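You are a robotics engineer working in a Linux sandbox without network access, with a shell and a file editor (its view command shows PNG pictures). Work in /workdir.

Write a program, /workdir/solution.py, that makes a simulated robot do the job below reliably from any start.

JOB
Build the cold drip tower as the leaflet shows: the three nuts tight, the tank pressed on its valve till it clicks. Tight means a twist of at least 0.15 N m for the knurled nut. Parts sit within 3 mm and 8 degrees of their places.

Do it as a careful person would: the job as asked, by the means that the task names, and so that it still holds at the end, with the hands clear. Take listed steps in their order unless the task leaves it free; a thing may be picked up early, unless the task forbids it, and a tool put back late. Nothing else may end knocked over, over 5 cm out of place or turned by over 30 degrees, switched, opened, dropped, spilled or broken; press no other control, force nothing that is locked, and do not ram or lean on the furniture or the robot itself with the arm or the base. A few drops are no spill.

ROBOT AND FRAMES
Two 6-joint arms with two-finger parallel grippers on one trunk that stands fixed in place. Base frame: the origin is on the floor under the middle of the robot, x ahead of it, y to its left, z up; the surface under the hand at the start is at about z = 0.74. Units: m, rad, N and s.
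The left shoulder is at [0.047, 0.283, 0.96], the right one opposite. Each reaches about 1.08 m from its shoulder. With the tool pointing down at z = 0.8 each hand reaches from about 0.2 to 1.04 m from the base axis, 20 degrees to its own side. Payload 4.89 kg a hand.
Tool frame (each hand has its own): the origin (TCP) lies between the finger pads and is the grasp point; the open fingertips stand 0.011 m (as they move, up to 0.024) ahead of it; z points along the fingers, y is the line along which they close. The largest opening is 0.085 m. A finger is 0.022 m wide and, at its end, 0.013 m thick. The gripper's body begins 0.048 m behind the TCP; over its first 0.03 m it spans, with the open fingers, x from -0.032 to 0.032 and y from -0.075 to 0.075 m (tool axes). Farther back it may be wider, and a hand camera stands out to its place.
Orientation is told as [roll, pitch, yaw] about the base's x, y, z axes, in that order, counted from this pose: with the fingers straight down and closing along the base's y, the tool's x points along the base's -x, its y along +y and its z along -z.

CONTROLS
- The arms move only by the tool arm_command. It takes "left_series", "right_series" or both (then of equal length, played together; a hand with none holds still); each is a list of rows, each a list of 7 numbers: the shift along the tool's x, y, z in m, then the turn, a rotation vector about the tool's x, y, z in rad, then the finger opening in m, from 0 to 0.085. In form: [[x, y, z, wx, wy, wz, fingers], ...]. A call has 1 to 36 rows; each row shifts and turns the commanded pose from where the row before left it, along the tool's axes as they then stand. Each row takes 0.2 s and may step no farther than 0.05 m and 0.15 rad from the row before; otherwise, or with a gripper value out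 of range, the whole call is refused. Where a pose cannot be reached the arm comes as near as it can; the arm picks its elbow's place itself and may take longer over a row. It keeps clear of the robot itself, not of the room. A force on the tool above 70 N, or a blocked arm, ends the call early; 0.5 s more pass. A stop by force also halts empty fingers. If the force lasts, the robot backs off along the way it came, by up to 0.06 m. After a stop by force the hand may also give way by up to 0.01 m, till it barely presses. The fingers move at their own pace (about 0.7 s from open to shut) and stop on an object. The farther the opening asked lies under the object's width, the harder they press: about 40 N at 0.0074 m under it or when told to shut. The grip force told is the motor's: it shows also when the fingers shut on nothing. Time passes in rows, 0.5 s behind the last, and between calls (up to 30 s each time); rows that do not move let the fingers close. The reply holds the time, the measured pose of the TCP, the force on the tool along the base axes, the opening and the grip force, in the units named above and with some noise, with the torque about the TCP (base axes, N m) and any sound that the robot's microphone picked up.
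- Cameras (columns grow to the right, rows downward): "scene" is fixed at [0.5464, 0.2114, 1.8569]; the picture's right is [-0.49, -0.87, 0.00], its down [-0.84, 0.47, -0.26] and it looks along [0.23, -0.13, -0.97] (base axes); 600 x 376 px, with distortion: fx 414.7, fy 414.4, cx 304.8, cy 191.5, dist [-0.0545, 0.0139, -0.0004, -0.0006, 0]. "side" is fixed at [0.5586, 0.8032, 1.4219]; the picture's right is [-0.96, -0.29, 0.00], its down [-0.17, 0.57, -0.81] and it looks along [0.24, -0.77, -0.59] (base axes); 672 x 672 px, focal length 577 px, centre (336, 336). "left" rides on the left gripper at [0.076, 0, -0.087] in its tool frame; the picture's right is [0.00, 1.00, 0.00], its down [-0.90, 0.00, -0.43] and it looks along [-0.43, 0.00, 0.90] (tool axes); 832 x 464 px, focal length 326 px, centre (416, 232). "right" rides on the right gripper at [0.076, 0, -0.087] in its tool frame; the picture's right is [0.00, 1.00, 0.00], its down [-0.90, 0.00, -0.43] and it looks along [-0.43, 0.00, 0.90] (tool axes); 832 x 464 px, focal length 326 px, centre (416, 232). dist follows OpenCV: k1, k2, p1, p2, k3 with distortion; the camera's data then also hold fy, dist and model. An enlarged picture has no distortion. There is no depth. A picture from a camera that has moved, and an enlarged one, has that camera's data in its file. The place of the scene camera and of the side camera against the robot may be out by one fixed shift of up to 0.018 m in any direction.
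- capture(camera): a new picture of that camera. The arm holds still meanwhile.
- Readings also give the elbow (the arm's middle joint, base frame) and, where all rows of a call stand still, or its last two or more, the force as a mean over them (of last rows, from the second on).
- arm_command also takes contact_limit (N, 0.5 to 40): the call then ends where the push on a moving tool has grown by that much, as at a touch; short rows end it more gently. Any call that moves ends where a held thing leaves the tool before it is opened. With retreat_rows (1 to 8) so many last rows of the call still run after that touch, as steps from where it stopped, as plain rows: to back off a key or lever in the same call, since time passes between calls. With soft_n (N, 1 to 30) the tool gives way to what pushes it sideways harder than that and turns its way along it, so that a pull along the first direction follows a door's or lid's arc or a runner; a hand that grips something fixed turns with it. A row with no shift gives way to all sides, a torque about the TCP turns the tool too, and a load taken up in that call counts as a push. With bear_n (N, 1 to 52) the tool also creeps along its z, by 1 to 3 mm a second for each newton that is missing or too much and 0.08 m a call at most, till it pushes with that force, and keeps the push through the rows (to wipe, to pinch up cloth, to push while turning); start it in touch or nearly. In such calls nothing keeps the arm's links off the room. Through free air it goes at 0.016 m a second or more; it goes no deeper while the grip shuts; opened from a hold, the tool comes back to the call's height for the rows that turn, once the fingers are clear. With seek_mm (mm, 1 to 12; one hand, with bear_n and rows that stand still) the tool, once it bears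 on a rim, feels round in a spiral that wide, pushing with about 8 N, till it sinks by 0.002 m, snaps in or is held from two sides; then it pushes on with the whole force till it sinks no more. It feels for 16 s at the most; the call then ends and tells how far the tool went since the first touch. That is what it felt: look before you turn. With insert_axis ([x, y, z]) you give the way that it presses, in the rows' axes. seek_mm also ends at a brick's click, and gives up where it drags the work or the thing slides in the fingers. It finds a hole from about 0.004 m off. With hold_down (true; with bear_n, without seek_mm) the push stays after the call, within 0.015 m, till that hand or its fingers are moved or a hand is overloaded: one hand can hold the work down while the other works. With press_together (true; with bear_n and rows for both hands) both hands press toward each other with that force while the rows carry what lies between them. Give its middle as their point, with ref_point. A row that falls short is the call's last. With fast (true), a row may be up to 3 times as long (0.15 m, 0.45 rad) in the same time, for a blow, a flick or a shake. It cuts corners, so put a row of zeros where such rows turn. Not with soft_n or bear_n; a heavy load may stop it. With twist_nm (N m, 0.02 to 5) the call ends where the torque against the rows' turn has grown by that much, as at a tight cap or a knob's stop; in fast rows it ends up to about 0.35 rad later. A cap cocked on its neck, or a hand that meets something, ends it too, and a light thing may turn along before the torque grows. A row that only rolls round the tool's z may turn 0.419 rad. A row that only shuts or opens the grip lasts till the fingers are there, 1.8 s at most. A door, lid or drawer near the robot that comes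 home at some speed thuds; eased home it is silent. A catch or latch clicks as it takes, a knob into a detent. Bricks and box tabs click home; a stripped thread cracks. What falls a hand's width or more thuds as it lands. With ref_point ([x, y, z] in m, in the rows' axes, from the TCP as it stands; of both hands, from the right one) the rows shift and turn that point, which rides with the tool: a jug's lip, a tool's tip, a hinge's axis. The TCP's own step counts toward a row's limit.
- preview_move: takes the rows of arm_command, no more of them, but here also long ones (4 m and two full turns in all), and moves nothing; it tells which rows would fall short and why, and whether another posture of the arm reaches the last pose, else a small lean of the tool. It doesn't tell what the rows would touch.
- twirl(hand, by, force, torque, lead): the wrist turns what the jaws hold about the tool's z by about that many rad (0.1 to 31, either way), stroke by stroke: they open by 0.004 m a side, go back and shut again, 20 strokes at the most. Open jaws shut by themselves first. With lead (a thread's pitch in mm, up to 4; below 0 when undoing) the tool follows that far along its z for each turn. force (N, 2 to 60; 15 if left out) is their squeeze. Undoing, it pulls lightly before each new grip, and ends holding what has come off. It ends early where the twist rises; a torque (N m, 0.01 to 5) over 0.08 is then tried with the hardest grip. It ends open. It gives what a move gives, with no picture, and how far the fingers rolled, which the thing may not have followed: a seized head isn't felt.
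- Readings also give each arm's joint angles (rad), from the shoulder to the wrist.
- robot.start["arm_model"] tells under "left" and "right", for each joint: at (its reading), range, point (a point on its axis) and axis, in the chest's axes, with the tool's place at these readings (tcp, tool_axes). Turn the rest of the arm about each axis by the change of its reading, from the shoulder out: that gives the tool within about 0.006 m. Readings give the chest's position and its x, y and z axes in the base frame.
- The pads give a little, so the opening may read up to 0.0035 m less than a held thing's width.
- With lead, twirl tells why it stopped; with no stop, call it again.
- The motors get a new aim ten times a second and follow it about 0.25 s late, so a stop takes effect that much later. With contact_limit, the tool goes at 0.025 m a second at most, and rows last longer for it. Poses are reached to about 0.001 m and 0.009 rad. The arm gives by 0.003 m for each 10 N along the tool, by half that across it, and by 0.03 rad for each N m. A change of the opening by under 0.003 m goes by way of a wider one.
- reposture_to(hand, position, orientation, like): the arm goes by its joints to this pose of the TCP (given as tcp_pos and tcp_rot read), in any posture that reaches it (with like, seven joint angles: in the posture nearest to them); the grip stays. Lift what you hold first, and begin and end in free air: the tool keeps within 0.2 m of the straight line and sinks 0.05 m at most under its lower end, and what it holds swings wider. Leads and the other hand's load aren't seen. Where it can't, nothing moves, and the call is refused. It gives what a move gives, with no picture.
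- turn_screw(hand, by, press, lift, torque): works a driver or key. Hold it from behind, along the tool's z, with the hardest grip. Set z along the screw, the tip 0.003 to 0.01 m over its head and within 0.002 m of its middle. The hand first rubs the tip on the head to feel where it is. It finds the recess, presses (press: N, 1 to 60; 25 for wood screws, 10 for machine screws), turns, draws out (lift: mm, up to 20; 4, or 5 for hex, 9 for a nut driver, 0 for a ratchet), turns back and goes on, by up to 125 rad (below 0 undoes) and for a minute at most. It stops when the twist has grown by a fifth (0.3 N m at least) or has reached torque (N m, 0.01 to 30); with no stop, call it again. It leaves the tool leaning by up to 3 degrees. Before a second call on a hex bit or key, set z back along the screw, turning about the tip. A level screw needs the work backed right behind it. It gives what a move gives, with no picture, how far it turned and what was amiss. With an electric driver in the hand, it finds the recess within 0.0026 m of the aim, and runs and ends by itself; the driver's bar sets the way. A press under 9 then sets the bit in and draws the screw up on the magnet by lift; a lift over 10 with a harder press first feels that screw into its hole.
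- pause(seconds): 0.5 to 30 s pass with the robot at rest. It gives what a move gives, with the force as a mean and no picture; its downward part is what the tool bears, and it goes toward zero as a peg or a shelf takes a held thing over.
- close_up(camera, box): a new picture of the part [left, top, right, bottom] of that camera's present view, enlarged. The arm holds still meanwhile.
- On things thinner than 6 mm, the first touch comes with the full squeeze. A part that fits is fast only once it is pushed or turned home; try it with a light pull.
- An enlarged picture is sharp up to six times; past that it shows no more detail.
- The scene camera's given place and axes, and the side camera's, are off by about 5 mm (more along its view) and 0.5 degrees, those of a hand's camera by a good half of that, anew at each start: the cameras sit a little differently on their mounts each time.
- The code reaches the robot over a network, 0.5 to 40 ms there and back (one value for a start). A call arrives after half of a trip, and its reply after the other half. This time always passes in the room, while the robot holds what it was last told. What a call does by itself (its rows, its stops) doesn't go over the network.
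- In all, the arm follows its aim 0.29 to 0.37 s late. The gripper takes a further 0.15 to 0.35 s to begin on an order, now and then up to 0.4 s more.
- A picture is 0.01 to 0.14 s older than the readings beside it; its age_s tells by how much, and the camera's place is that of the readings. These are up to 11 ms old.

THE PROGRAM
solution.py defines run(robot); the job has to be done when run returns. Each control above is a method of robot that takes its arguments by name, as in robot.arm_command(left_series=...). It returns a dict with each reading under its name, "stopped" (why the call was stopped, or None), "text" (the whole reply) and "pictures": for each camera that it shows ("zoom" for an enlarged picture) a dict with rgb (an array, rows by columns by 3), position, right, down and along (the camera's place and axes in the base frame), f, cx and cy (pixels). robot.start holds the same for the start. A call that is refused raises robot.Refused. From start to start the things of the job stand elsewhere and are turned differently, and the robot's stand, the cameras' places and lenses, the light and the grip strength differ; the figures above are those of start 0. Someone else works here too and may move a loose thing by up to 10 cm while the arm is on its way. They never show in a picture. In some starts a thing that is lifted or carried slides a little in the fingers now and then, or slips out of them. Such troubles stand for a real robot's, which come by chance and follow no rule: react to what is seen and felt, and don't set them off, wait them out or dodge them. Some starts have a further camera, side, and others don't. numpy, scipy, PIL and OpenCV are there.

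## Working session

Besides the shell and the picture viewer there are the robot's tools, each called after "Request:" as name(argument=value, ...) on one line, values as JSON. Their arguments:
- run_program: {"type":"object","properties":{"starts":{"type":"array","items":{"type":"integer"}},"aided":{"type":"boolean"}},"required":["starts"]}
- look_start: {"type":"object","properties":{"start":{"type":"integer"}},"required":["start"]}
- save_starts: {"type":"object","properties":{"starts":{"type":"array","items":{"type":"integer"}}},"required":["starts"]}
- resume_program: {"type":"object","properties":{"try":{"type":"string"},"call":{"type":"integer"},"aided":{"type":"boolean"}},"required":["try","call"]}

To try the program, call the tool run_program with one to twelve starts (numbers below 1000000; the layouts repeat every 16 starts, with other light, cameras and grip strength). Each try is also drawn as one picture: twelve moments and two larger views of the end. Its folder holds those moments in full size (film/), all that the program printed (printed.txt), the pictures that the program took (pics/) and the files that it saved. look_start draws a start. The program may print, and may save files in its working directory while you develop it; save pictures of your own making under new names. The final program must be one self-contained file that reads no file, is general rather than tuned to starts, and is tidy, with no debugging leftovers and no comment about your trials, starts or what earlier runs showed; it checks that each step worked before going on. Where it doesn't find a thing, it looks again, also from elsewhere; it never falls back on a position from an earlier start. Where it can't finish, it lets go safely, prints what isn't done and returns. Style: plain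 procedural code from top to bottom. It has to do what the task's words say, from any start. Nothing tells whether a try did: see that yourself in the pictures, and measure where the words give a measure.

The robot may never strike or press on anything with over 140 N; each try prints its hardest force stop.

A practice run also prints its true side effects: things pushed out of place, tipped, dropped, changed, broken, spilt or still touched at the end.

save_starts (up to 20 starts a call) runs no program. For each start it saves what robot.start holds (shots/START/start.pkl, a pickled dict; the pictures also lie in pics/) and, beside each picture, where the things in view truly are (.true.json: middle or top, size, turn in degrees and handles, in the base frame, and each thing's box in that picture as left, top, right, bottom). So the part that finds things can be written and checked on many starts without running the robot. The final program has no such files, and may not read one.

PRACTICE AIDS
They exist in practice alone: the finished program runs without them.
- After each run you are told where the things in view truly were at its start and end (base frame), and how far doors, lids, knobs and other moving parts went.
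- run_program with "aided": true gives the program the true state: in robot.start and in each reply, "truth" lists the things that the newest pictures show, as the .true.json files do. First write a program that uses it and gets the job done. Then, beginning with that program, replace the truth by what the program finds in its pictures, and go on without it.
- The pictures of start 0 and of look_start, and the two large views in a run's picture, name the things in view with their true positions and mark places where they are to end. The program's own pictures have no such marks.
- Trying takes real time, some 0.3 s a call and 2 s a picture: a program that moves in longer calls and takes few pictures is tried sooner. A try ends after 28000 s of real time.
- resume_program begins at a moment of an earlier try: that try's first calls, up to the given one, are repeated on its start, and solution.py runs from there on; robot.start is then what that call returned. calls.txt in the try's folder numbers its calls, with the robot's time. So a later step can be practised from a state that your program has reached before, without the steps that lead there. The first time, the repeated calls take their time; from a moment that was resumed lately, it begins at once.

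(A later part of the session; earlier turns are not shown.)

```bash
cd /workdir; ls dev; wc -l dev/p[0-8]*_*.py; cat dev/mk.sh; cat dev/x1.py; cat dev/dbg.py
```

```text
cal.pkl
cal.py
cal2.pkl
dbg.py
e1.py
e10.py
e11.py
e12.py
e13.py
e14.py
e2.py
e3.py
e4.py
e5.py
e6.py
e7.py
e8.py
e9.py
ed.py
lg.sh
lib0.py
lib1.py
lib2.py
meas.py
meas2.py
mk.sh
mont.py
p0_head.py
p1_shapes.py
p2_fit.py
p3_arm.py
p4_look.py
p4b_find.py
p5_grasp.py
p6_survey.py
p7_handle.py
p8_steps.py
rs0.py
showlog.sh
sl.sh
t1.py
t10.py
t11.py
t12.py
t13.py
t14.py
t15.py
t16.py
t17.py
t18.py
t19.py
t2.py
t20.py
t21.py
t22.py
t23.py
t24.py
t25.py
t26.py
t27.py
t28.py
t29.py
t3.py
t30.py
t31.py
t4.py
t5.py
t6.py
t7.py
t8.py
t9.py
tools.py
util.py
x1.py
x2.py
   63 dev/p0_head.py
  121 dev/p1_shapes.py
  162 dev/p2_fit.py
  266 dev/p3_arm.py
   80 dev/p4_look.py
  154 dev/p4b_find.py
  149 dev/p5_grasp.py
  154 dev/p6_survey.py
  345 dev/p7_handle.py
  153 dev/p8_steps.py
 1647 total
#!/bin/bash
cd /workdir; cat dev/p[0-8]*_*.py "$@" > solution.py; python3 -c "compile(open('solution.py').read(),'s','exec')"


def yaws(job):
    tr=job.robot.capture(camera='scene').get('truth',[])
    return ' '.join('%s%.0f:%.0f'%(t['name'][0]+t['name'].split()[-1][0],t['centre'][1]*1000,t['yaw']) for t in tr if any(k in t['name'] for k in ('leg','pale deck','base')) and (abs(t['centre'][1]-LEGY[0])<0.02 or 'base' in t['name']))
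LEGY=[0]
def _t0(job,nut,deck): LEGY[0]=nut.pose[0][1]; log('== TIGHTEN',yaws(job))
wrapf('tighten',lambda r,m,job,*a:log('  => tight',yaws(job)),_t0)
wrapf('make_snug',lambda r,m,job,*a:log('  snug',yaws(job)),lambda job,*a:log('  before snug',yaws(job)))
def _roll(r,m,job,hand,angle,**k):
    if k: brief(job,hand,'rolled %.2f'%(postures_of(hand,[job.aim[hand]])[0,6]-m))
wrapf('roll',_roll,lambda job,hand,*a,**k:postures_of(hand,[job.aim[hand]])[0,6])
wrapf('press_home',lambda r,m,job,t,p:log('  clicked',job.clicked))


import pickle, time, os, traceback
JOB = [None]
START = int(os.getcwd().split('start')[-1]) if 'start' in os.getcwd() else 0
NAMES={'tower base':'base','coffee carafe':'carafe','filter cup':'cup','filter sieve':'sieve','shower plate':'plate','drip valve':'valve','tank lid':'lid','knurled nut':'nut'}
def log(*a):
    with open('log.txt','a') as f: print('%4.0f'%(JOB[0].reply.get('time_s',0) if JOB[0] else 0),*a,file=f)
def mm(v,n=1): return '['+' '.join('%.*f'%(n,x*1000) for x in np.ravel(v))+']'
def ps(p): return '-' if p is None else '%s y%.1f l%.1f'%(mm(p[0]),np.degrees(yaw_of(p)),np.degrees(lean_of(p)))
def extra(r):
    return [l[:150] for l in r['text'].split('\n') if l and not l.startswith(('left_','right_','chest','time_s','left joints','right joints'))]
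def brief(job,h,tag=''):
    st=job.reply
    log('   ',tag,h[0],mm(st[h+'_tcp_pos']),'F',st[h+'_wrist_force'],'T',st[h+'_wrist_torque'],'gap',st[h+'_finger_gap'],st[h+'_finger_force'],extra(st))
def truth(job,thing):
    ts=[t for t in TRUTH if NAMES.get(t['name'],t['name'])==thing.name]
    if not ts or thing.pose is None: return ''
    t=min(ts,key=lambda t:np.linalg.norm(np.array(t['centre'])-thing.pose[0]-0.03*UP)); yaw=np.radians(t['yaw'])
    p=np.array([t['centre'][0],t['centre'][1],t['foot_top_z'][0]])-turn(UP*yaw)@[0,{'base':15.5,'dark deck':17.1,'pale deck':17.1}.get(thing.name,0)*MM,0]
    return 'TRUE%s y%.0f l%.0f'%(mm(p-thing.pose[0]),t['yaw'],t['tilt']) if np.linalg.norm(p-thing.pose[0])<0.03 else ''
def wrapf(name,after,before=None):
    f=globals()[name]
    def g(*a,**k):
        m=before(*a,**k) if before else None
        r=f(*a,**k); after(r,m,*a,**k); return r
    globals()[name]=g
Q=[]
wrapf('refit',lambda r,m,job,pics,thing,*a:Q.append('%s%.0f'%(thing.name[0],r.quality*100)))
wrapf('fit_held',lambda r,m,job,pics,thing:Q.append('H%.0f'%(r.quality*100)))
def _find(r,m,job,pics,thing,*a,**k): del Q[m:]; Q.append('%s%.0f'%(thing.name[0],r.quality*100))
wrapf('find',_find,lambda *a,**k:len(Q))
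def qs():
    s=' '.join(Q); Q.clear(); return s
def _take(r,m,job,hand,reply,resync=False):
    JOB[0]=job
    e=[l for l in extra(reply) if ('heard' in l or 'left the tool' in l or 'short by' in l or ('stopped' in l and 'contact' not in l and 'as was asked' not in l))]
    if 'fingers rolled' in reply['text'] or ('as was asked' in reply['text'] and job.things[11].hand): brief(job,hand,'TW')
    elif e: log('    !',hand,e)
wrapf('take_reply',_take)
def _survey(r,m,job):
    log('SURVEY',qs(),'cpu %.0f'%time.process_time(),mm(job.mount['left']),mm(job.mount['right']))
    pickle.dump(dict(things=[(t.name,t.pose) for t in job.things],mount=job.mount,white=job.white,on_table=job.on_table,table_room=job.table_room,tray_room=job.tray_room,rims=job.rims),open('survey.pkl','wb'))
wrapf('survey',_survey)
wrapf('choose_site',lambda r,m,job,steps:log('SITE',ps(r[0]),[t.name for t in r[1]],'cpu %.0f'%time.process_time()))
wrapf('move',lambda r,m,job,thing,place:log('  =>',r,thing.name,ps(thing.pose),'seat',mm(thing.pose[0]-seat_of(place)[0])),lambda job,thing,place:log('== MOVE',thing.name,ps(thing.pose),'to',ps(seat_of(place))))
wrapf('hover_over',lambda r,m,job,thing,hand,o:log('  hover',r,qs(),'d',mm(thing.pose[0]-m[0]),'l%.1f'%np.degrees(lean_of(thing.pose)),truth(job,thing)),lambda job,thing,hand,o:thing.pose)
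wrapf('pick_up',lambda r,m,job,thing,hand,o:log('  pick',r,hand,'tilt %.0f w%.0f'%(np.degrees(lean_of((0,-(m[1]@o.pose[1])))),o.width*1000),qs(),'gap',job.reply[hand+'_finger_gap'],job.reply[hand+'_finger_force']),lambda job,thing,hand,o:thing.pose)
wrapf('travel',lambda r,m,job,hand,goal,**k:r or log('    ! travel failed',hand,mm(goal[0]),job.reply.get('stopped')))
wrapf('watch',lambda r,m,*a,**k:r or log('    ! watch failed'))
wrapf('look_again',lambda r,m,job,thing:log('  look_again',thing.name,qs(),ps(thing.pose)))
PICS=[]
TRUTH=[]
DIS=[]
def _pic(r,m,job,hand,reply):
    TRUTH[:]=reply.get('truth',[])
wrapf('picture_of',_pic)
wrapf('look',lambda r,m,*a,**k:PICS.append(r))
NREC=[0]
def _measure(r,m,job,thing,place,hands):
    NREC[0]+=1; tgt=target_for(thing,place)
    log('  meas%d'%NREC[0],r,qs(),'moved',mm(thing.pose[0]-m[0][0]),'seat moved',mm(tgt[0]-m[1][0]),'off',mm(thing.pose[0]-tgt[0]),'y%.1f l%.1f'%(np.degrees(wrap(yaw_of(thing.pose)-yaw_of(tgt))),np.degrees(lean_of(thing.pose))),truth(job,thing))
    pickle.dump(dict(pics=[dict(p,image=cv2.imencode('.jpg',p['image'].round().astype(np.uint8),[1,95])[1]) for p in PICS[-len(hands):]],index=[t is thing for t in job.things].index(True),before=m[2],things=[(t.name,t.pose,t.hand) for t in job.things]),open('rec%03d.pkl'%NREC[0],'wb')); PICS.clear()
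wrapf('measure',_measure,lambda job,thing,place,hands:(thing.pose,seat_of(place),[t.pose for t in job.things]))
wrapf('lower',lambda r,m,job,thing,place:log('  lower',mm(thing.pose[0]-seat_of(place)[0]),'from',mm(m),'F',job.reply.get((thing.hand or 'left')+'_wrist_force'),'stop' if job.reply['stopped'] else 'free'),lambda job,thing,place:thing.pose[0]-seat_of(place)[0])
_run=run
def run(robot):
    try: _run(robot)
    except Exception: log(traceback.format_exc()); print('EXCEPTION')
    log('END cpu %.0f'%time.process_time())
class Counter:
    def __init__(s,robot): s.r=robot; s.n=0; s.start=robot.start; s.Refused=robot.Refused; s.last=0
    def __getattr__(s,name):
        def f(**k):
            s.n+=1; r=getattr(s.r,name)(**k)
            if name not in ('capture','close_up'): s.last=s.n
            return r
        return f
_run2=run
def run(robot): _run2(Counter(robot))
def dump_state(job,tag):
    d={k:v for k,v in vars(job).items() if k not in ('robot','reply')}
    pickle.dump(d,open('state%04d.pkl'%job.robot.last,'wb')); log('  STATE',job.robot.last,tag)
wrapf('move',lambda r,m,*a:None,lambda job,thing,place:dump_state(job,thing.name))
```

```bash
cd /workdir; cat dev/p7_handle.py
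```

```text
# ---------------------------------------------------------------- places, and measuring a part against its place

def place_on(supports, height, depth, force, turns=24, at=(0, 0), tilt=1.0, short=3, fall=0):
    """A place on one part or on three legs.

    In mm: its height over them, the length of the joint, how far short the part may stop, and how far it must be
    left to slide by itself. force is the push allowed, turns the number of turns in which the part fits.
    """
    return SimpleNamespace(supports=supports, seat=np.array([*at, height]) * MM, depth=depth * MM, short=(short + fall) * MM,
                           fall=fall * MM, force=force, turns=turns, tilt=tilt)


def place_at(pose, turns, tilt=1.0):
    """A place on the table or on a tray."""
    return SimpleNamespace(supports=[], pose=pose, depth=0.0, short=0.015, fall=0.0, force=6, turns=turns, tilt=tilt)


def seat_of(place):
    """The pose that a part has in its place, as the supports now stand."""
    points = np.array([placed(support.pose, place.seat) for support in place.supports])
    if len(points) == 3:
        posts = np.column_stack([POSTS, np.zeros(3)]) * MM
        own, seen = posts - posts.mean(0), points - points.mean(0)
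        yaw = np.arctan2(np.cross(own, seen)[:, 2].sum(), (own * seen).sum())
        return upright(*(points.mean(0) - turn(UP * yaw) @ posts.mean(0)), yaw)
    return upright(*points[0], yaw_of(place.supports[0].pose)) if len(points) else place.pose


def off_seat(thing, place):
    return chain(inverse(seat_of(place)), thing.pose)


def target_for(thing, place):
    """The part's pose in its place, in the fitting turn that is nearest to its present one."""
    spin = yaw_of(off_seat(thing, place))
    return chain(seat_of(place), upright(0, 0, 0, spin - wrap(spin, 2 * np.pi / place.turns) * (place.turns < 24)))


def sits(thing, place):
    off = off_seat(thing, place)
    return (np.abs(off[0]) < ([0.005, 0.005, 0.0035] if place.supports else 0.008)).all() and lean_of(off) < 0.08


def fit_held(job, pictures, thing):
    """Fits a part in the fingers, where it may have slid or swung round the line of the grip."""
    centre, axes = tool_pose(job, thing.hand)
    spread = [2.5 * MM, 0.7 * MM, 3 * MM, 0.02, 0.08, 0.03]
    found = fit(pictures, thing.shape, thing.pose, spread, blockers_of(job, [thing]), axes, centre)
    for swing in (-0.25, 0.25, -0.5, 0.5, 0):
        if found.quality < SEEN:
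            pose = chain((centre, axes @ turn([0, swing, 0])), thing.grasp)
            other = fit(pictures, thing.shape, pose, np.array(spread) * 1.5, blockers_of(job, [thing]), axes, centre)
            found = other if other.quality > found.quality else found
    return found


def mark_apart(job, pictures, thing, found, shift):
    """Lets each picture find the edges of a fitted part for itself, as two views never quite agree."""
    if len(pictures) > 1:
        fits = [fit([picture], thing.shape, found.pose, [shift] * 3 + [0] * 3, blockers_of(job, [thing])) for picture in pictures]
        found.marks = [mark for one in fits for mark in one.marks]


def correct(job, thing, pose, with_tower):
    """Gives a part a new pose; the poses of the whole tower may go along with it."""
    spin = turn(turn_of(pose[1] @ thing.pose[1].T))
    change = pose[0] - spin @ thing.pose[0], spin
    for other in job.things:
        if other is thing or with_tower and other.built:
            other.pose = chain(change, other.pose)


def measure(job, thing, place, hands):
    """Looks at a part, its supports and the tower's top floor from these hands, and corrects their poses.

    Tells whether the part was seen.
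    """
    floor = ([None] + [other for other in job.things if other.built and other.name in ANGULAR[:3]])[-1]
    parts = [floor] + [support for support in place.supports if support is not floor] if place.supports else []
    points = np.vstack([points_of(other) for other in [thing] + parts])
    pictures = [look(job, hand, points[points[:, 2] > thing.pose[0][2] - 0.06]) for hand in hands]
    own = fit_held(job, pictures, thing) if thing.hand else refit(job, pictures, thing, thing.pose, 1.5 * MM, 0.03, 0.02)
    if own.quality < SEEN:
        return False
    thing.pose, pairs = own.pose, [(thing, own)]
    mark_apart(job, pictures, thing, own, 1.2 * MM)
    for other in parts:
        found = refit(job, pictures, other, other.pose, (1.5 if other is floor else 0.7) * MM, 0.003, 0.02)
        if found.quality < PLAIN:
            wider = refit(job, pictures, other, other.pose, 2 * MM, 0.003, 0.02)
            found = wider if wider.quality > found.quality + 0.1 else found
        if found.quality > SEEN:
            correct(job, other, found.pose, other is floor)
            if other is not floor:
                mark_apart(job, pictures, other, found, 0.7 * MM)
            pairs.append((other, found))
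    spreads = [[MM, MM, MM, 0.02, 0.02, 0.02]] + [[MM, MM, MM, 0.003, 0.003, 0.02]] * (len(pairs) - 1)
    adjust([found for _, found in pairs], spreads, MOUNT_SPREAD / 8)
    for other, found in pairs:
        correct(job, other, found.pose, other is floor)
    if thing.hand:
        thing.grasp = chain(inverse(tool_pose(job, thing.hand)), thing.pose)
    return True


# ---------------------------------------------------------------- picking up and putting in

def holds(job, thing):
    """Tells whether the part is still between the fingers; if it isn't, it counts as loose again."""
    if thing.hand and job.reply[thing.hand + '_finger_gap'] < thing.width - 0.007:
        thing.hand = None
    return thing.hand is not None


def hover_over(job, thing, hand, option):
    """Brings the open hand over a part and looks at it from there. Tells whether it is where it was thought to be."""
    stand_back(job, OTHER[hand])
    job.gap[hand] = option.opening
    if not travel(job, hand, shifted(chain(thing.pose, option.pose), UP * hover_height(thing))):
        stand_back(job, hand)
        thing.barred.append(chain(thing.pose, option.pose))
        return False
    pictures = [look(job, hand, points_of(thing), 0.012)]
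    level = upright(*thing.pose[0], yaw_of(thing.pose)) if lean_of(thing.pose) < 0.15 else thing.pose
    near = refit(job, pictures, thing, level, 1.8 * MM, 0.005, 0.03)
    far = refit(job, pictures, thing, thing.pose, 4 * MM, 0.12, 0.1)
    found = far if far.quality > near.quality + 0.05 else near
    if found.quality < SEEN:
        look_again(job, thing)
        return False
    ray, sunk = placed(found.pose, middle_of(thing)) - pictures[0]['camera'][0], thing.pose[0][2] - found.pose[0][2]
    thing.pose = shifted(found.pose, ray * sunk / ray[2] * (abs(sunk) < 3.5 * MM))  # one view says little about depth
    return True


def pick_up(job, thing, hand, option):
    """Takes the part that the hand hovers over. Tells whether it has it."""
    rest, goal, rise = thing.pose, chain(thing.pose, option.pose), UP * hover_height(thing)
    straight(job, hand, shifted(goal, rise), rest=1)
    if not straight(job, hand, shifted(goal, 0.007 * UP), 0.005, rest=1, contact_limit=4):
        settle(job, hand, shifted(goal, 0.007 * UP))
        straight(job, hand, shifted(job.aim[hand], -0.007 * UP), 0.002, contact_limit=3)
    if tool_pose(job, hand)[0][2] > goal[0][2] + 0.003:
        thing.barred.append(goal)
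    elif abs(grip(job, hand, option.width - 0.011) + 0.002 - option.width) < 0.0045:
        thing.hand, thing.width, thing.grasp = hand, option.width, chain(inverse(tool_pose(job, hand)), rest)
        thing.grasp[0][1] = inverse(option.pose)[0][1]
        straight(job, hand, shifted(job.aim[hand], 0.035 * UP), 0.005, rest=2)
        if holds(job, thing):
            return True
        thing.pose = rest
    grip(job, hand, option.opening)
    straight(job, hand, shifted(goal, rise), 0.008)
    return False


def let_go(job, thing, hand):
    """Opens the fingers and lifts them clear."""
    thing.hand = None
    grip(job, hand, thing.width + (0.005 if thing.name == 'pale deck' else 0.009))
    straight(job, hand, shifted(job.aim[hand], UP * hover_height(thing)), 0.008, rest=1)


def second_view(job, hand, goal, rise, joint):
    """Brings the other hand's camera to look at a joint from the side, clear of the hand's way down to its goal.

    Returns the hands whose cameras see the joint.
    """
    own = unit((chain(goal, CAMERA)[0] - joint) * [1, 1, 0])
    lifts = postures_of(hand, [shifted(goal, UP * rise * k) for k in (0, 0.5, 1)])
    centres, radii, _ = body_balls(hand, lifts, hand_balls(job.gap[hand] + 0.02))
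    there = watch(job, OTHER[hand], joint, (12, 22), (0.28, 0.34), lambda way: np.linalg.norm(np.cross(way, own), axis=1),
                  other=(centres.reshape(-1, 3), np.tile(radii, 3)))
    return [hand, OTHER[hand]] if there else [hand]


def bring_over(job, thing, place):
    """Carries a part to just over its place and measures it there. Returns the hands whose cameras see it, or None."""
    hand = thing.hand
    for attempt in range(3):
        place.pose = seat_of(place)
        cost, pose = best_placing(job, hand, thing, inverse(thing.grasp), thing.width, place)
        goal, hands = chain(pose, inverse(thing.grasp)), [hand]
        stand_back(job, OTHER[hand])
        if cost == np.inf or not travel(job, hand, shifted(goal, UP * (place.depth + 0.014))) or not holds(job, thing):
            return None
        if place.supports:
            hands = second_view(job, hand, goal, max(place.depth + 0.03, hover_height(thing)), pose[0] + UP * (place.depth + 0.005))
        if measure(job, thing, place, hands) and lean_of(off_seat(thing, place)) < 0.09 or attempt == 2 and not place.supports:
            return hands
    return None


def line_up(job, thing, place, aside):
    """Holds a part straight over its place, close above the first touch."""
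    goal = chain(shifted(target_for(thing, place), UP * (place.depth + 0.0025) + aside), inverse(thing.grasp))
    straight(job, thing.hand, shifted(goal, UP * max(job.aim[thing.hand][0][2] - goal[0][2], 0)), 0.005)
    straight(job, thing.hand, goal, 0.004, rest=1)
    settle(job, thing.hand, goal, thing.grasp[0])


def lower(job, thing, place):
    """Lowers a part till it bears. Returns how far over its place it stopped."""
    way = thing.pose[0][2] - seat_of(place)[0][2] - (place.fall or -0.006)
    straight(job, thing.hand, shifted(job.aim[thing.hand], -UP * way), 0.0012, rest=1, contact_limit=place.force)
    return thing.pose[0][2] - seat_of(place)[0][2]


def put_in(job, thing, place, hands):
    """Sets a held part into its place. Where it catches, it is lifted, measured anew and tried a little to one side;
    a pale leg, whose square socket can't be seen, is turned a little instead.
    """
    unwind = upright(0, 0, 0, -np.copysign(0.26, postures_of(thing.hand, [job.aim[thing.hand]])[0, 6]))
    for attempt in range(8):
        aside = np.zeros(3)
        if attempt > 1 and thing.name == 'pale leg':
            thing.grasp, thing.pose = chain(thing.grasp, unwind), chain(thing.pose, unwind)
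        elif attempt > 1:
            aside = turn(UP * 2.4 * attempt)[0] * (0.6 + 0.15 * attempt) * MM
        line_up(job, thing, place, aside)
        if not holds(job, thing):
            return False
        if place.supports and measure(job, thing, place, hands):
            line_up(job, thing, place, aside)
        if lower(job, thing, place) < place.short:
            return True
        straight(job, thing.hand, shifted(job.aim[thing.hand], UP * (place.depth + 0.006 - off_seat(thing, place)[0][2])), 0.003)
        if not holds(job, thing):
            return False
        measure(job, thing, place, hands)
    return False


def move(job, thing, place):
    """Takes a part to a place and checks that it sits there. Tells whether it does."""
    for _ in range(8):
        if not holds(job, thing):
            place.pose = seat_of(place)
            choice = choose_grasp(job, thing, place)
            if choice is None:
                return False
            if not hover_over(job, thing, *choice):
                continue
            if place.supports and sits(thing, place):
                return True
            if not pick_up(job, thing, *choice):
                continue
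        hands = bring_over(job, thing, place)
        if hands and (put_in(job, thing, place, hands) or not holds(job, thing)):
            let_go(job, thing, hands[0])
            thing.pose = target_for(thing, place)
            if lean_of(thing.pose) > 1 or (measure(job, thing, place, hands) and sits(thing, place)):
                return True
        elif holds(job, thing):
            return False
        else:
            look_again(job, thing)
    return False


# ---------------------------------------------------------------- making fast

def close_in(job, thing, tilt, higher=0.0):
    """Brings an open hand, tilted this far at most, down round a part in the tower. Returns the hand."""
    thing.pose = upright(*thing.pose[0])
    for _ in range(3):
        choice = choose_grasp(job, thing, place_at(thing.pose, 24, tilt))
        if choice:
            hand, option = choice
            goal, job.gap[hand] = shifted(chain(thing.pose, option.pose), UP * higher), option.opening
            stand_back(job, OTHER[hand])
            if travel(job, hand, shifted(goal, UP * hover_height(thing))):
                straight(job, hand, goal, 0.005, rest=1, contact_limit=4)
                settle(job, hand, goal)
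                thing.width = option.width
                return hand
            thing.barred.append(goal)
    raise RuntimeError(f'the {thing.name} is out of reach')


def sits_after(job, thing, place, hand):
    """Lifts the hand off a part in the tower, and tells whether both cameras then see the part in its place."""
    let_go(job, thing, hand)
    return measure(job, thing, place, second_view(job, hand, job.aim[hand], 0, thing.pose[0] + 0.008 * UP)) and sits(thing, place)


def twirl(job, hand):
    """Spins a nut down its thread for a while. Tells whether it has come tight."""
    take_reply(job, hand, job.robot.twirl(hand=hand, by=26, force=20, torque=0.22, lead=1.0), resync=True)
    return 'twist' in job.reply['text']


def roll(job, hand, angle, wait=0, **options):
    """Waits for some rows and then turns the tool about its z. Returns why it was stopped, or None."""
    angles = [0] * wait + list(np.linspace(0, angle, 2 + int(abs(angle) / 0.14))[1:])
    follow(job, hand, [chain(job.aim[hand], upright(0, 0, 0, part)) for part in angles], rest=1, **options)
    if options:
        job.aim[hand] = tool_pose(job, hand)
    return job.reply['stopped']


def make_snug(job, nut, hand):
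    """A nut drags its leg round in the play of the socket: turns both back, then the nut home under a push that holds the leg."""
    for stroke in range(4):
        grip(job, hand, nut.width + 0.01)
        roll(job, hand, -1.2 - postures_of(hand, [job.aim[hand]])[0, 6])
        grip(job, hand, nut.width - 0.011)
        if stroke == 0:
            roll(job, hand, -0.11)
        if roll(job, hand, 2.4, wait=4, bear_n=10, twist_nm=0.06):
            break
    grip(job, hand, nut.width + 0.01)


def tighten(job, nut, deck):
    """Screws a nut that sits on a leg's stud down on the deck till it is tight."""
    post = min(POSTS, key=lambda at: np.linalg.norm(placed(deck.pose, np.array([*at, 0]) * MM) - nut.pose[0]))
    for _ in range(3):
        hand = close_in(job, nut, 0, 3.5 * MM)
        height = job.aim[hand][0][2]
        tight = twirl(job, hand) or twirl(job, hand)
        if not tight:
            make_snug(job, nut, hand)
            tight = twirl(job, hand)
        sunk = min(height - job.aim[hand][0][2], 6.5 * MM)
        nut.pose = shifted(nut.pose, -UP * sunk * tight)
        if (sits_after(job, nut, place_on([deck], 10.5, 0, 0, at=post), hand) or sunk > 4.5 * MM) and tight:
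            return
    raise RuntimeError('a nut does not come tight')


def press_home(job, tank, place):
    """Presses the tank on the valve, harder each time, unless it has already clicked."""
    for force in (12, 20, 30):
        if 'tank' not in job.clicked:
            hand = close_in(job, tank, 1.0)
            grip(job, hand, tank.width - 0.011)
            tank.hand, tank.grasp = hand, chain(inverse(tool_pose(job, hand)), tank.pose)
            straight(job, hand, shifted(job.aim[hand], -0.014 * UP), 0.001, rest=1, contact_limit=force)
            if not sits_after(job, tank, place, hand):
                job.clicked.discard('tank')
    if 'tank' not in job.clicked:
        print('The tank was pressed down, but no click was heard.')
```

```bash
cd /workdir; cat dev/p0_head.py dev/p3_arm.py dev/p8_steps.py
```

```text
"""Builds the cold drip tower in the order of its leaflet, with both arms and both hand cameras."""
from types import SimpleNamespace

import cv2
import numpy as np
from scipy import ndimage
from scipy.spatial.distance import cdist
from scipy.spatial.transform import Rotation

MM = 0.001
EYE = np.eye(3)
UP = EYE[2]
TABLE = 0.74
SIDE = {'left': 1, 'right': -1}
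OTHER = {'left': 'right', 'right': 'left'}


# ---------------------------------------------------------------- poses: (position, rotation matrix)

def turn(vector):
    return Rotation.from_rotvec(vector).as_matrix()


def turn_of(matrix):
    return Rotation.from_matrix(matrix).as_rotvec()


def unit(v):
    return v / np.maximum(np.linalg.norm(v, axis=-1, keepdims=True), 1e-12)


def upright(x, y, z, yaw=0.0):
    return np.array([x, y, z], float), turn(UP * yaw)


def chain(a, b):
    return a[0] + a[1] @ b[0], a[1] @ b[1]


def inverse(a):
    return -a[1].T @ a[0], a[1].T


def shifted(pose, by):
    return pose[0] + by, pose[1]


def placed(pose, points):
    return np.asarray(points) @ pose[1].T + pose[0]


def yaw_of(pose):
    return np.arctan2(pose[1][1, 0], pose[1][0, 0])


def lean_of(pose):
    return np.arccos(np.clip(pose[1][2, 2], -1, 1))


def wrap(angle, period=2 * np.pi):
    return (angle + period / 2) % period - period / 2


# ---------------------------------------------------------------- reach and clearance

FINGERS_DOWN = np.diag([-1.0, 1.0, -1.0])
CAMERA = np.array([0.0767, 0, -0.0863]), Rotation.from_matrix([[0, -0.9027, -0.4304], [1, 0, 0], [0, -0.4304, 0.9027]]).as_matrix()
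OPEN = 0.085
UPPER_ARM, FOREARM, LONGEST = 0.425, 0.392, 0.813


def fingertip(gap):
    """How far the fingertips stand ahead of the TCP at this opening."""
    return np.sqrt(0.05715 ** 2 - (gap / 2 - 0.0059) ** 2) - 0.033


def hand_balls(gap):
    """Balls (x, y, z, radius) in the tool frame that fill the gripper and its camera."""
    y, z = gap / 2 / MM, fingertip(gap) / MM
    half = [(x, y + 3.5, z - back, 4) for x in (-8, 0, 8) for back in (3, 10, 18, 26, 34)]
    half += [(x, y + 8.5, z - back, 5) for x in (-5, 5) for back in (12, 22, 32)]
    half += [(0, y + 8, z - 47, 14), (0, y + 24, z - 50, 12), (0, y / 2 + 10, z / 2 - 62, 18), (0, 12, -65, 19), (0, 28, -88, 21)]
    half += [(x, 68, -back, 9) for x in (-7, 7) for back in (41, 55, 70, 85)]
    body = [(82, 0, -98, 23), (50, 0, -117, 13), (-44, 0, -101, 27)] + [(0, 0, -back, 41) for back in (128, 165, 205, 242, 268)]
    return np.array(half + [(x, -y, z, r) for x, y, z, r in half] + body) * MM


def shape_balls(shape):
    """Small balls spread over a shape."""
    points = []
    for prism in shape:
        kind, x, y, half_x, _, _, z0, z1 = prism
        if kind != HOLE:
            rim = outline(prism)[0]
            rim = rim[::len(rim) // int(np.clip(half_x / 0.003, 4, 22))]
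            rim = np.vstack([rim, (rim[::2] + [x, y]) / 2, [[x, y]]]) if half_x > 0.03 else rim
            points += [np.column_stack([rim, np.full(len(rim), z)]) for z in np.linspace(z0, z1, 2 + int((z1 - z0) / 0.03))]
    points = np.vstack(points)
    return np.column_stack([points, np.zeros(len(points))])


def arm_axes(hand, tips, ways):
    """For TCP places and tool directions: the shoulder, the wrist, the normal of the arm's plane, and the wrist's middle link."""
    shoulder = np.array([0.06, 0.42 * SIDE[hand], 0.96])
    wrist = tips - 0.242 * ways
    out = wrist - shoulder
    bearing = np.arctan2(out[:, 1], out[:, 0]) + SIDE[hand] * np.arcsin(np.minimum(0.134 / np.hypot(out[:, 0], out[:, 1]), 1))
    across = np.column_stack([-np.sin(bearing), np.cos(bearing), np.zeros(len(out))])
    return shoulder, wrist, across, unit(np.cross(ways, across))


def postures_of(hand, poses):
    """Poses as rows of place, tool direction and roll of the last joint; such rows can be blended."""
    tips, frames = np.array([p for p, _ in poses]), np.array([r for _, r in poses])
    link = arm_axes(hand, tips, frames[:, :, 2])[3]
    roll = np.arctan2((link * frames[:, :, 1]).sum(1), -(link * frames[:, :, 0]).sum(1))
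    return np.column_stack([tips, frames[:, :, 2], roll])


def frames_of(hand, postures):
    ways, roll = unit(postures[:, 3:6]), postures[:, 6:]
    link = arm_axes(hand, postures[:, :3], ways)[3]
    x = -np.cos(roll) * link - np.sin(roll) * np.cross(ways, link)
    return np.stack([x, np.cross(ways, x), ways], 2)


def body_balls(hand, postures, balls):
    """Centres and radii of the balls of hand and arm in each posture, and how far within reach each posture is."""
    frames = frames_of(hand, postures)
    shoulder, wrist, across, link = arm_axes(hand, postures[:, :3], frames[:, :, 2])
    outward, bend = across * SIDE[hand], wrist - 0.1 * link
    end = bend + 0.134 * outward
    length = np.linalg.norm(end - shoulder, axis=1, keepdims=True)
    cosine = np.clip((UPPER_ARM ** 2 + length ** 2 - FOREARM ** 2) / (2 * UPPER_ARM * length), -1, 1)
    elbow = shoulder + UPPER_ARM * (cosine * (end - shoulder) + np.sqrt(1 - cosine ** 2) * np.cross(end - shoulder, across)) / length
    arm = [wrist - 0.05 * link, bend, bend - 0.025 * link, bend + 0.05 * outward, bend + 0.1 * outward, end + 0.025 * outward]
    arm += [end + (elbow - end) * k / 7 for k in range(8)] + [elbow - 0.138 * outward]
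    centres = np.concatenate([postures[:, None, :3] + balls[:, :3] @ frames.transpose(0, 2, 1), np.stack(arm, 1)], 1)
    radii = np.concatenate([balls[:, 3], [0.045, 0.047, 0.053, 0.056, 0.06, 0.06] + [0.07] * 9])
    spare = np.min([LONGEST - length[:, 0], length[:, 0] - 0.3, 0.2 * (2.9 - np.abs(postures[:, 6])),
                    0.2 * (0.9 - np.abs((frames[:, :, 2] * across).sum(1)))], 0)
    return centres, radii, spare


def parts_distance(job, points, skip=()):
    """The distance from points to all parts that stand about but those to skip, up to 0.14 m."""
    distance = np.full(points.shape[:-1], 0.14)
    for thing in job.things:
        if thing.pose is not None and not thing.hand and all(thing is not other for other in skip):
            local = placed(inverse(thing.pose), points)
            near = prism_distance(bounds(thing.shape), local) < distance
            if near.any():
                own = np.min([prism_distance(prism, local[near]) for prism in thing.shape if prism[0] != HOLE], 0)
                distance[near] = np.minimum(distance[near], own)
    return distance


def room_distance(job, points, skip=()):
    """The distance from points to the table, the wall, the leaning leaflet, the shelf right of the table, and the parts."""
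    x, y, z = np.moveaxis(points, -1, 0)
    leaflet = np.maximum(0.85 * (job.leaflet - x) + 0.52 * (z - TABLE), 0.05 - y)
    shelf = np.linalg.norm(np.maximum([0.828 - x, y - job.right_edge + 0.025, z - 0.875], 0), axis=0)
    return np.min([np.maximum(z - TABLE, 0.57 - x), 1.24 - x, leaflet, shelf, parts_distance(job, points, skip)], 0)


def loaded_balls(job, hand):
    """The balls of a hand as it is now, with what it holds."""
    balls = [hand_balls(max(job.reply[hand + '_finger_gap'], job.gap[hand]))]
    for thing in job.things:
        if thing.hand == hand:
            load = shape_balls(thing.shape)
            balls.append(np.column_stack([placed(thing.grasp, load[:, :3]), load[:, 3]]))
    return np.vstack(balls)


def arm_now(job, hand):
    centres, radii, _ = body_balls(hand, postures_of(hand, [job.aim[hand]]), loaded_balls(job, hand))
    return centres[0], radii


def clearance(job, hand, postures, balls, skip=(), other=None):
    """For each posture: the room left round hand and arm, and the reach to spare. other holds the other arm's balls."""
    centres, radii, spare = body_balls(hand, postures, balls)
    room = np.full(len(postures), -1.0)
    good = spare > -0.01
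    if good.any():
        room[good] = (room_distance(job, centres[good], skip) - radii).min(1)
    if good.any() and other is not None:
        mine, theirs = radii > 0.008, other[1] > 0.008
        apart = cdist(centres[good][:, mine].reshape(-1, 3), other[0][theirs]) - other[1][theirs]
        room[good] = np.minimum(room[good], (apart.min(1).reshape(good.sum(), -1) - radii[mine]).min(1) - 0.03)
    return room, spare


def blend(corners, stride=0.02):
    """Postures at even steps along the straight pieces between corner postures."""
    pieces = [corners[:1]]
    for a, b in zip(corners, corners[1:]):
        pieces.append(np.linspace(a, b, 2 + int(travel_length(b - a) / stride))[1:])
    return np.vstack(pieces)


def travel_length(step):
    return np.maximum(np.linalg.norm(step[..., :3], axis=-1), 0.4 * np.linalg.norm(step[..., 3:], axis=-1))


def vias_near(end, far, size, random):
    """Postures above and round one end of a way, some of them turned towards its other end."""
    vias = end + (far - end) * random.random((40, 1)) ** 3 * 0.5
    vias[:, :3] += size * random.random((40, 1)) * (UP + random.random((40, 1)) * random.normal([-0.5, 0, -0.5], [0.8, 0.8, 0.4], (40, 3)))
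    vias[:, 3] += 2 * size * random.random(40) ** 3
    vias[:, 3:6] = unit(vias[:, 3:6])
    return vias


def find_path(job, hand, goal):
    """The corner postures of a short way to the goal that stays within reach and well clear of everything, or None.

    A part that is carried stays over the table.
    """
    random = np.random.default_rng(0)
    ends, balls, other = postures_of(hand, [job.aim[hand], goal]), loaded_balls(job, hand), arm_now(job, OTHER[hand])
    end_room, end_spare = clearance(job, hand, ends, balls, other=other)
    nearest = min(0.66, ends[:, 0].min()) if any(thing.hand == hand for thing in job.things) else 0

    def is_free(start, stop):
        postures = blend(np.array([start, stop]))
        away = np.linalg.norm(postures[:, None, :3] - ends[:, :3], axis=2)
        needed = np.minimum(margin, (end_room - MM + 0.25 * np.maximum(away - 0.02, 0)).min(1))
        return (stop[0] >= nearest and (body_balls(hand, postures, balls[:1])[2] >= min(0, end_spare.min() - MM)).all()
                and (clearance(job, hand, postures, balls, other=other)[0] >= needed).all())

    if end_room[1] < -MM:
        return None
    for margin, size in ((0.035, 0.15), (0.025, 0.25), (0.014, 0.3), (0.005, 0.3)):
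        if is_free(*ends):
            return ends
        firsts, lasts = ([end] + [via for via in vias_near(end, far, size, random) if is_free(end, via)] for end, far in (ends, ends[::-1]))
        paths = np.array([[ends[0], first, last, ends[1]] for first in firsts for last in lasts])
        order = np.argsort(travel_length(np.diff(paths, axis=1)).sum(1))
        for corners in paths[order[np.unique(np.geomspace(1, len(order), 60).astype(int)) - 1]]:
            if is_free(*corners[1:3]):
                return corners
    return None


# ---------------------------------------------------------------- moving the arms

def tool_pose(job, hand):
    """The measured pose of a TCP."""
    return np.array(job.reply[hand + '_tcp_pos']), Rotation.from_euler('xyz', job.reply[hand + '_tcp_rot']).as_matrix() @ FINGERS_DOWN


def take_reply(job, hand, reply, resync=False):
    """Keeps the readings; after a call that didn't run as given, the commanded pose is the measured one."""
    job.reply = reply
    now = tool_pose(job, hand)
    astray = np.linalg.norm(now[0] - job.aim[hand][0]) > 0.008 or np.linalg.norm(turn_of(now[1].T @ job.aim[hand][1])) > 0.03
    if resync or astray or reply['stopped'] or 'short by' in reply['text']:
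        job.aim[hand] = now
    for thing in job.things:
        if thing.hand == hand:
            thing.pose = chain(now, thing.grasp)
            if 'snap' in reply['text'] or 'click' in reply['text']:
                job.clicked.add(thing.name)


def follow(job, hand, poses, rest=0, **options):
    """Runs through the poses, one a row, and then rests for some rows. Returns why it was stopped, or None."""
    poses = list(poses) + [poses[-1]] * rest
    for first in range(0, len(poses), 36):
        rows = []
        for pose in poses[first:first + 36]:
            shift, rotation = chain(inverse(job.aim[hand]), pose)
            rows.append([float(v) for v in (*shift, *turn_of(rotation), job.gap[hand])])
            job.aim[hand] = pose
        take_reply(job, hand, job.robot.arm_command(**{hand + '_series': rows}, **options))
        if job.reply['stopped'] or job.aim[hand] is not pose:
            return job.reply['stopped'] or 'the arm fell short'
    return None


def straight(job, hand, goal, stride=0.02, **options):
    """Moves the TCP to a pose on a straight line."""
    start = job.aim[hand]
    shift, spin = goal[0] - start[0], turn_of(start[1].T @ goal[1])
    count = 1 + int(max(np.linalg.norm(shift) / stride, np.linalg.norm(spin) / min(10 * stride, 0.14)))
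    return follow(job, hand, [(start[0] + shift * k, start[1] @ turn(spin * k)) for k in np.arange(1, count + 1) / count], **options)


def travel(job, hand, goal, rest=2):
    """Moves the TCP to a pose round all that is in the way. Tells whether it got there."""
    corners = find_path(job, hand, goal)
    if corners is None:
        return False
    postures = blend(corners, 0.03 if any(thing.hand == hand for thing in job.things) else 0.045)
    poses = list(zip(postures[:, :3], frames_of(hand, postures)))
    rows = []
    for a, b in zip(poses, poses[1:]):
        spin = turn_of(a[1].T @ b[1])
        count = 1 + int(np.linalg.norm(spin) / 0.145)
        rows += [(a[0] + (b[0] - a[0]) * k, a[1] @ turn(spin * k)) for k in np.arange(1, count + 1) / count]
    stopped = follow(job, hand, rows, rest)
    if stopped and ('limit' in stopped or 'blocked' in stopped or np.linalg.norm(job.reply[hand + '_wrist_force']) > 25):
        job.bumps += 1
        if job.bumps == 3:
            raise RuntimeError('the arm keeps meeting something unseen')
    return stopped is None


def settle(job, hand, goal, point=np.zeros(3)):
    """Brings a point of the tool's frame as near to its goal as the motors' small steps allow."""
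    for allowed in np.linspace(0.4, 0.8, 7) * MM:
        now = tool_pose(job, hand)
        error, spin = placed(goal, point) - placed(now, point), turn_of(goal[1] @ now[1].T)
        spin *= np.abs(spin) > 12 * allowed
        if np.linalg.norm(error * [1, 1, 0.3]) < allowed and not spin.any():
            return
        frame = turn(0.75 * spin) @ job.aim[hand][1]
        straight(job, hand, (placed(job.aim[hand], point) + 0.8 * error - frame @ point, frame), rest=1)


def grip(job, hand, gap):
    """Sets the opening and returns what it then reads."""
    job.gap[hand] = float(np.clip(gap, 0, OPEN))
    follow(job, hand, [job.aim[hand]])
    return job.reply[hand + '_finger_gap']


# ---------------------------------------------------------------- making room

def spots_for(thing, rest, floors):
    """The poses in which a part would rest wholly on one of these floors, each a map of room and a height."""
    outside = np.unique(np.round(points_of(thing, rest)[:, :2] / CELL).astype(int), axis=0)
    cells = np.argwhere((np.abs(GRID[::3, ::3, 1]) < 0.5) & (GRID[::3, ::3, 0] < 0.9)) * 3
    poses = []
    for room, height in floors:
        under = np.clip(cells[:, None] + outside, 0, np.array(room.shape) - 1)
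        poses += [shifted(rest, GRID[i, j] + UP * (height - TABLE)) for i, j in cells[room[under[..., 0], under[..., 1]].min(1) > 0.007]]
    return poses


def gap_between(thing, pose, other):
    """About how far a part in this pose would be from another, seen from above."""
    points = placed(inverse(pose), points_of(other))
    return prism_distance(max(thing.shape, key=lambda prism: prism[3])[:6] + (-1, 1), points).min()


def put_down(job, thing, rest):
    """Brings a part to rest like this on a free spot that is easy to reach. Tells whether it did."""
    poses = spots_for(thing, rest, [(job.table_room, TABLE), (job.tray_room, TABLE + 0.005)])
    spots = np.array([placed(pose, middle_of(thing)) for pose in poses]).reshape(-1, 3) * [1, 1, 0] + UP * (TABLE + 0.021)
    size = max(prism[3] for prism in thing.shape) if lean_of(rest) < 1 else middle_of(thing)[2] + 0.02
    room = parts_distance(job, spots, [thing]) - size
    from_site = np.linalg.norm(spots - placed(job.site, [0, 0.015, 0.021]), axis=1) - size
    costs = 2 * np.clip(1 - room / 0.06, 0, 1) + 3 * np.clip(1 - from_site / 0.2, 0, 1) + 5 * np.abs(spots[:, 0] - 0.72)
    costs += np.linalg.norm(spots - thing.pose[0], axis=1)
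    tried = []
    for k in np.argsort(costs):
        if room[k] > 0.012 and from_site[k] > 0.1 and len(tried) < 8 and all(np.linalg.norm(spots[k] - spot) > 0.06 for spot in tried):
            tried.append(spots[k])
            there = SimpleNamespace(**dict(vars(thing), pose=poses[k]))
            if lean_of(rest) < 1 or choose_grasp(job, there, place_at(upright(*spots[k, :2], TABLE + 0.005), 24)):
                if move(job, thing, place_at(poses[k], 1 if 'deck' in thing.name else 24)):
                    return True
    return False


def set_aside(job, thing):
    """Stands a part on a free spot; one that has fallen and can't be stood up as it lies is laid there. Tells whether it was."""
    if not holds(job, thing) and choose_grasp(job, thing) is None:
        return False
    rests = [upright(0, 0, 0, yaw_of(thing.pose))]
    if thing.name in LYING:
        rests += [shifted(resting(thing, np.radians(LYING[thing.name][0]), yaw), 0.005 * UP) for yaw in (np.pi, np.pi / 2, -np.pi / 2)]
    return any(put_down(job, thing, rest) for rest in rests)


def awkward_parts(job, steps, site):
    """The parts that would be under the base or out of the hands' reach, if the tower were built on this site."""
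    base, poses = job.things[0], [thing.pose for thing in job.things]
    awkward = [thing for thing, _ in steps if gap_between(base, site, thing) < 0.012]
    base.pose = site
    for thing in awkward:
        thing.pose = None
    for thing, place in steps:
        if thing.pose is not None and choose_grasp(job, thing) is None:
            awkward.append(thing)
        thing.pose = seat_of(place)
    for thing, pose in zip(job.things, poses):
        thing.pose = pose
    return awkward


def nut_reach(site):
    """The reach to spare for a hand that comes straight down on the farthest nut of a tower on this site."""
    over = [(placed(site, np.array([*POSTS[0], 290]) * MM), FINGERS_DOWN)]
    return max(body_balls(hand, postures_of(hand, over), np.zeros((1, 4)))[2][0] for hand in SIDE)


def choose_site(job, steps):
    """A pose for the base where both hands can work on the tower, and the parts that must make way for it."""
    base, options = job.things[0], []
    sites = [pose for pose in spots_for(base, upright(0, 0, 0, -np.pi / 2), [(job.table_room, TABLE)])
             if pose[0][0] > 0.675 and abs(pose[0][1]) < 0.25 and nut_reach(pose) > 0.012]
    costs = np.zeros(len(sites))
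    for k, site in enumerate(sites):
        costs[k] = 4 * abs(site[0][0] - 0.735) + 3 * abs(site[0][1] - 0.04)
        for thing, _ in steps:
            away = thing.pose[0] - site[0]
            if abs(away[1]) < 0.2:
                gap = gap_between(base, site, thing)
                crowding = 1 if gap < 0.012 else 0.6 * max(1 - gap / 0.08, away[0] > 0 and abs(away[1]) < 0.09)
                costs[k] += crowding * (3 if thing.name == 'valve' or 'deck' in thing.name else 1)
    for k in np.argsort(costs):
        if len(options) < 3 and all(np.linalg.norm(sites[k][0] - site[0]) > 0.03 for site, _ in options):
            options.append((sites[k], awkward_parts(job, steps, sites[k])))
            if not options[-1][1]:
                break
    if not options:
        raise RuntimeError('there is no room for the tower')
    return min(options, key=lambda option: sum(3 if thing.name == 'valve' or 'deck' in thing.name else 1 for thing in option[1]))


# ---------------------------------------------------------------- the steps of the leaflet

def leaflet_steps(job):
    """Each part with its place, in the order of the leaflet."""
    base, carafe, dark_deck, cup, sieve, plate, pale_deck, valve, tank, lid = (named(job, name)[0] for name in (
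        'base', 'carafe', 'dark deck', 'cup', 'sieve', 'plate', 'pale deck', 'valve', 'tank', 'lid'))
    dark_legs, pale_legs = (sorted(named(job, name), key=lambda leg: -leg.pose[0][1]) for name in ('dark leg', 'pale leg'))
    steps = [(carafe, place_on([base], 20, 6.2, 6))]
    steps += [(leg, place_on([base], 20, 14, 12, 4, post)) for leg, post in zip(dark_legs, POSTS)]
    steps += [(dark_deck, place_on(dark_legs, 100, 24, 4, 1)), (cup, place_on([dark_deck], -14.3, 24.3, 5)),
              (sieve, place_on([cup], 4.3, 61.7, 3, fall=22)), (plate, place_on([cup], 60, 6, 4))]
    steps += [(leg, place_on([under], 110, 14, 12, 4, tilt=0.3)) for leg, under in zip(pale_legs, dark_legs)]
    steps += [(pale_deck, place_on(pale_legs, 85, 22, 4, 1))]
    steps += [(nut, place_on([leg], 102, 5, 3, short=3.7)) for nut, leg in zip(named(job, 'nut'), pale_legs)]
    return steps + [(valve, place_on([pale_deck], -10.4, 20.4, 5, fall=5)), (tank, place_on([valve], 32, 9.6, 8, short=4)),
                    (lid, place_on([tank], 72.8, 5.8, 4))]


def build(job):
    survey(job)
    base, steps = job.things[0], leaflet_steps(job)
    job.site, awkward = choose_site(job, steps)
    for thing, place in [(base, place_at(job.site, 1))] + steps:
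        awkward = [other for other in awkward if other is not thing and not set_aside(job, other)]
        for attempt in range(4):
            if move(job, thing, place):
                break
            if attempt == 3 or not set_aside(job, thing):
                raise RuntimeError(f'the {thing.name} does not go into its place')
        if thing.name == 'nut':
            tighten(job, thing, named(job, 'pale deck')[0])
        if thing.name == 'tank':
            press_home(job, thing, place)
        thing.built = True
        print(f'The {thing.name} is in place.')


def clear_hands(job):
    """Sets down what is still held and takes both hands away."""
    for thing in job.things:
        if holds(job, thing):
            straight(job, thing.hand, shifted(job.aim[thing.hand], UP * (TABLE - 0.01 - thing.pose[0][2])), 0.004, contact_limit=3)
            let_go(job, thing, thing.hand)
    for hand in SIDE:
        stand_back(job, hand)


def run(robot):
    names = [name for name in COLOURS for _ in range(3 if name in ('dark leg', 'pale leg', 'nut') else 1)]
    job = SimpleNamespace(robot=robot, reply=robot.start, searches=0, bumps=0, leaflet=1.03, right_edge=-0.48, clicked=set(),
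                          gap={hand: OPEN for hand in SIDE}, mount={hand: np.zeros(6) for hand in SIDE},
                          things=[SimpleNamespace(name=name, shape=SHAPES[name], pose=None, hand=None, built=False, barred=[]) for name in names])
    job.aim = {hand: tool_pose(job, hand) for hand in SIDE}
    for work in build, clear_hands:
        try:
            work(job)
        except (RuntimeError, robot.Refused) as trouble:
            print(f'Stopped: {trouble}. Not in place:', ', '.join(thing.name for thing in job.things if not thing.built))
```

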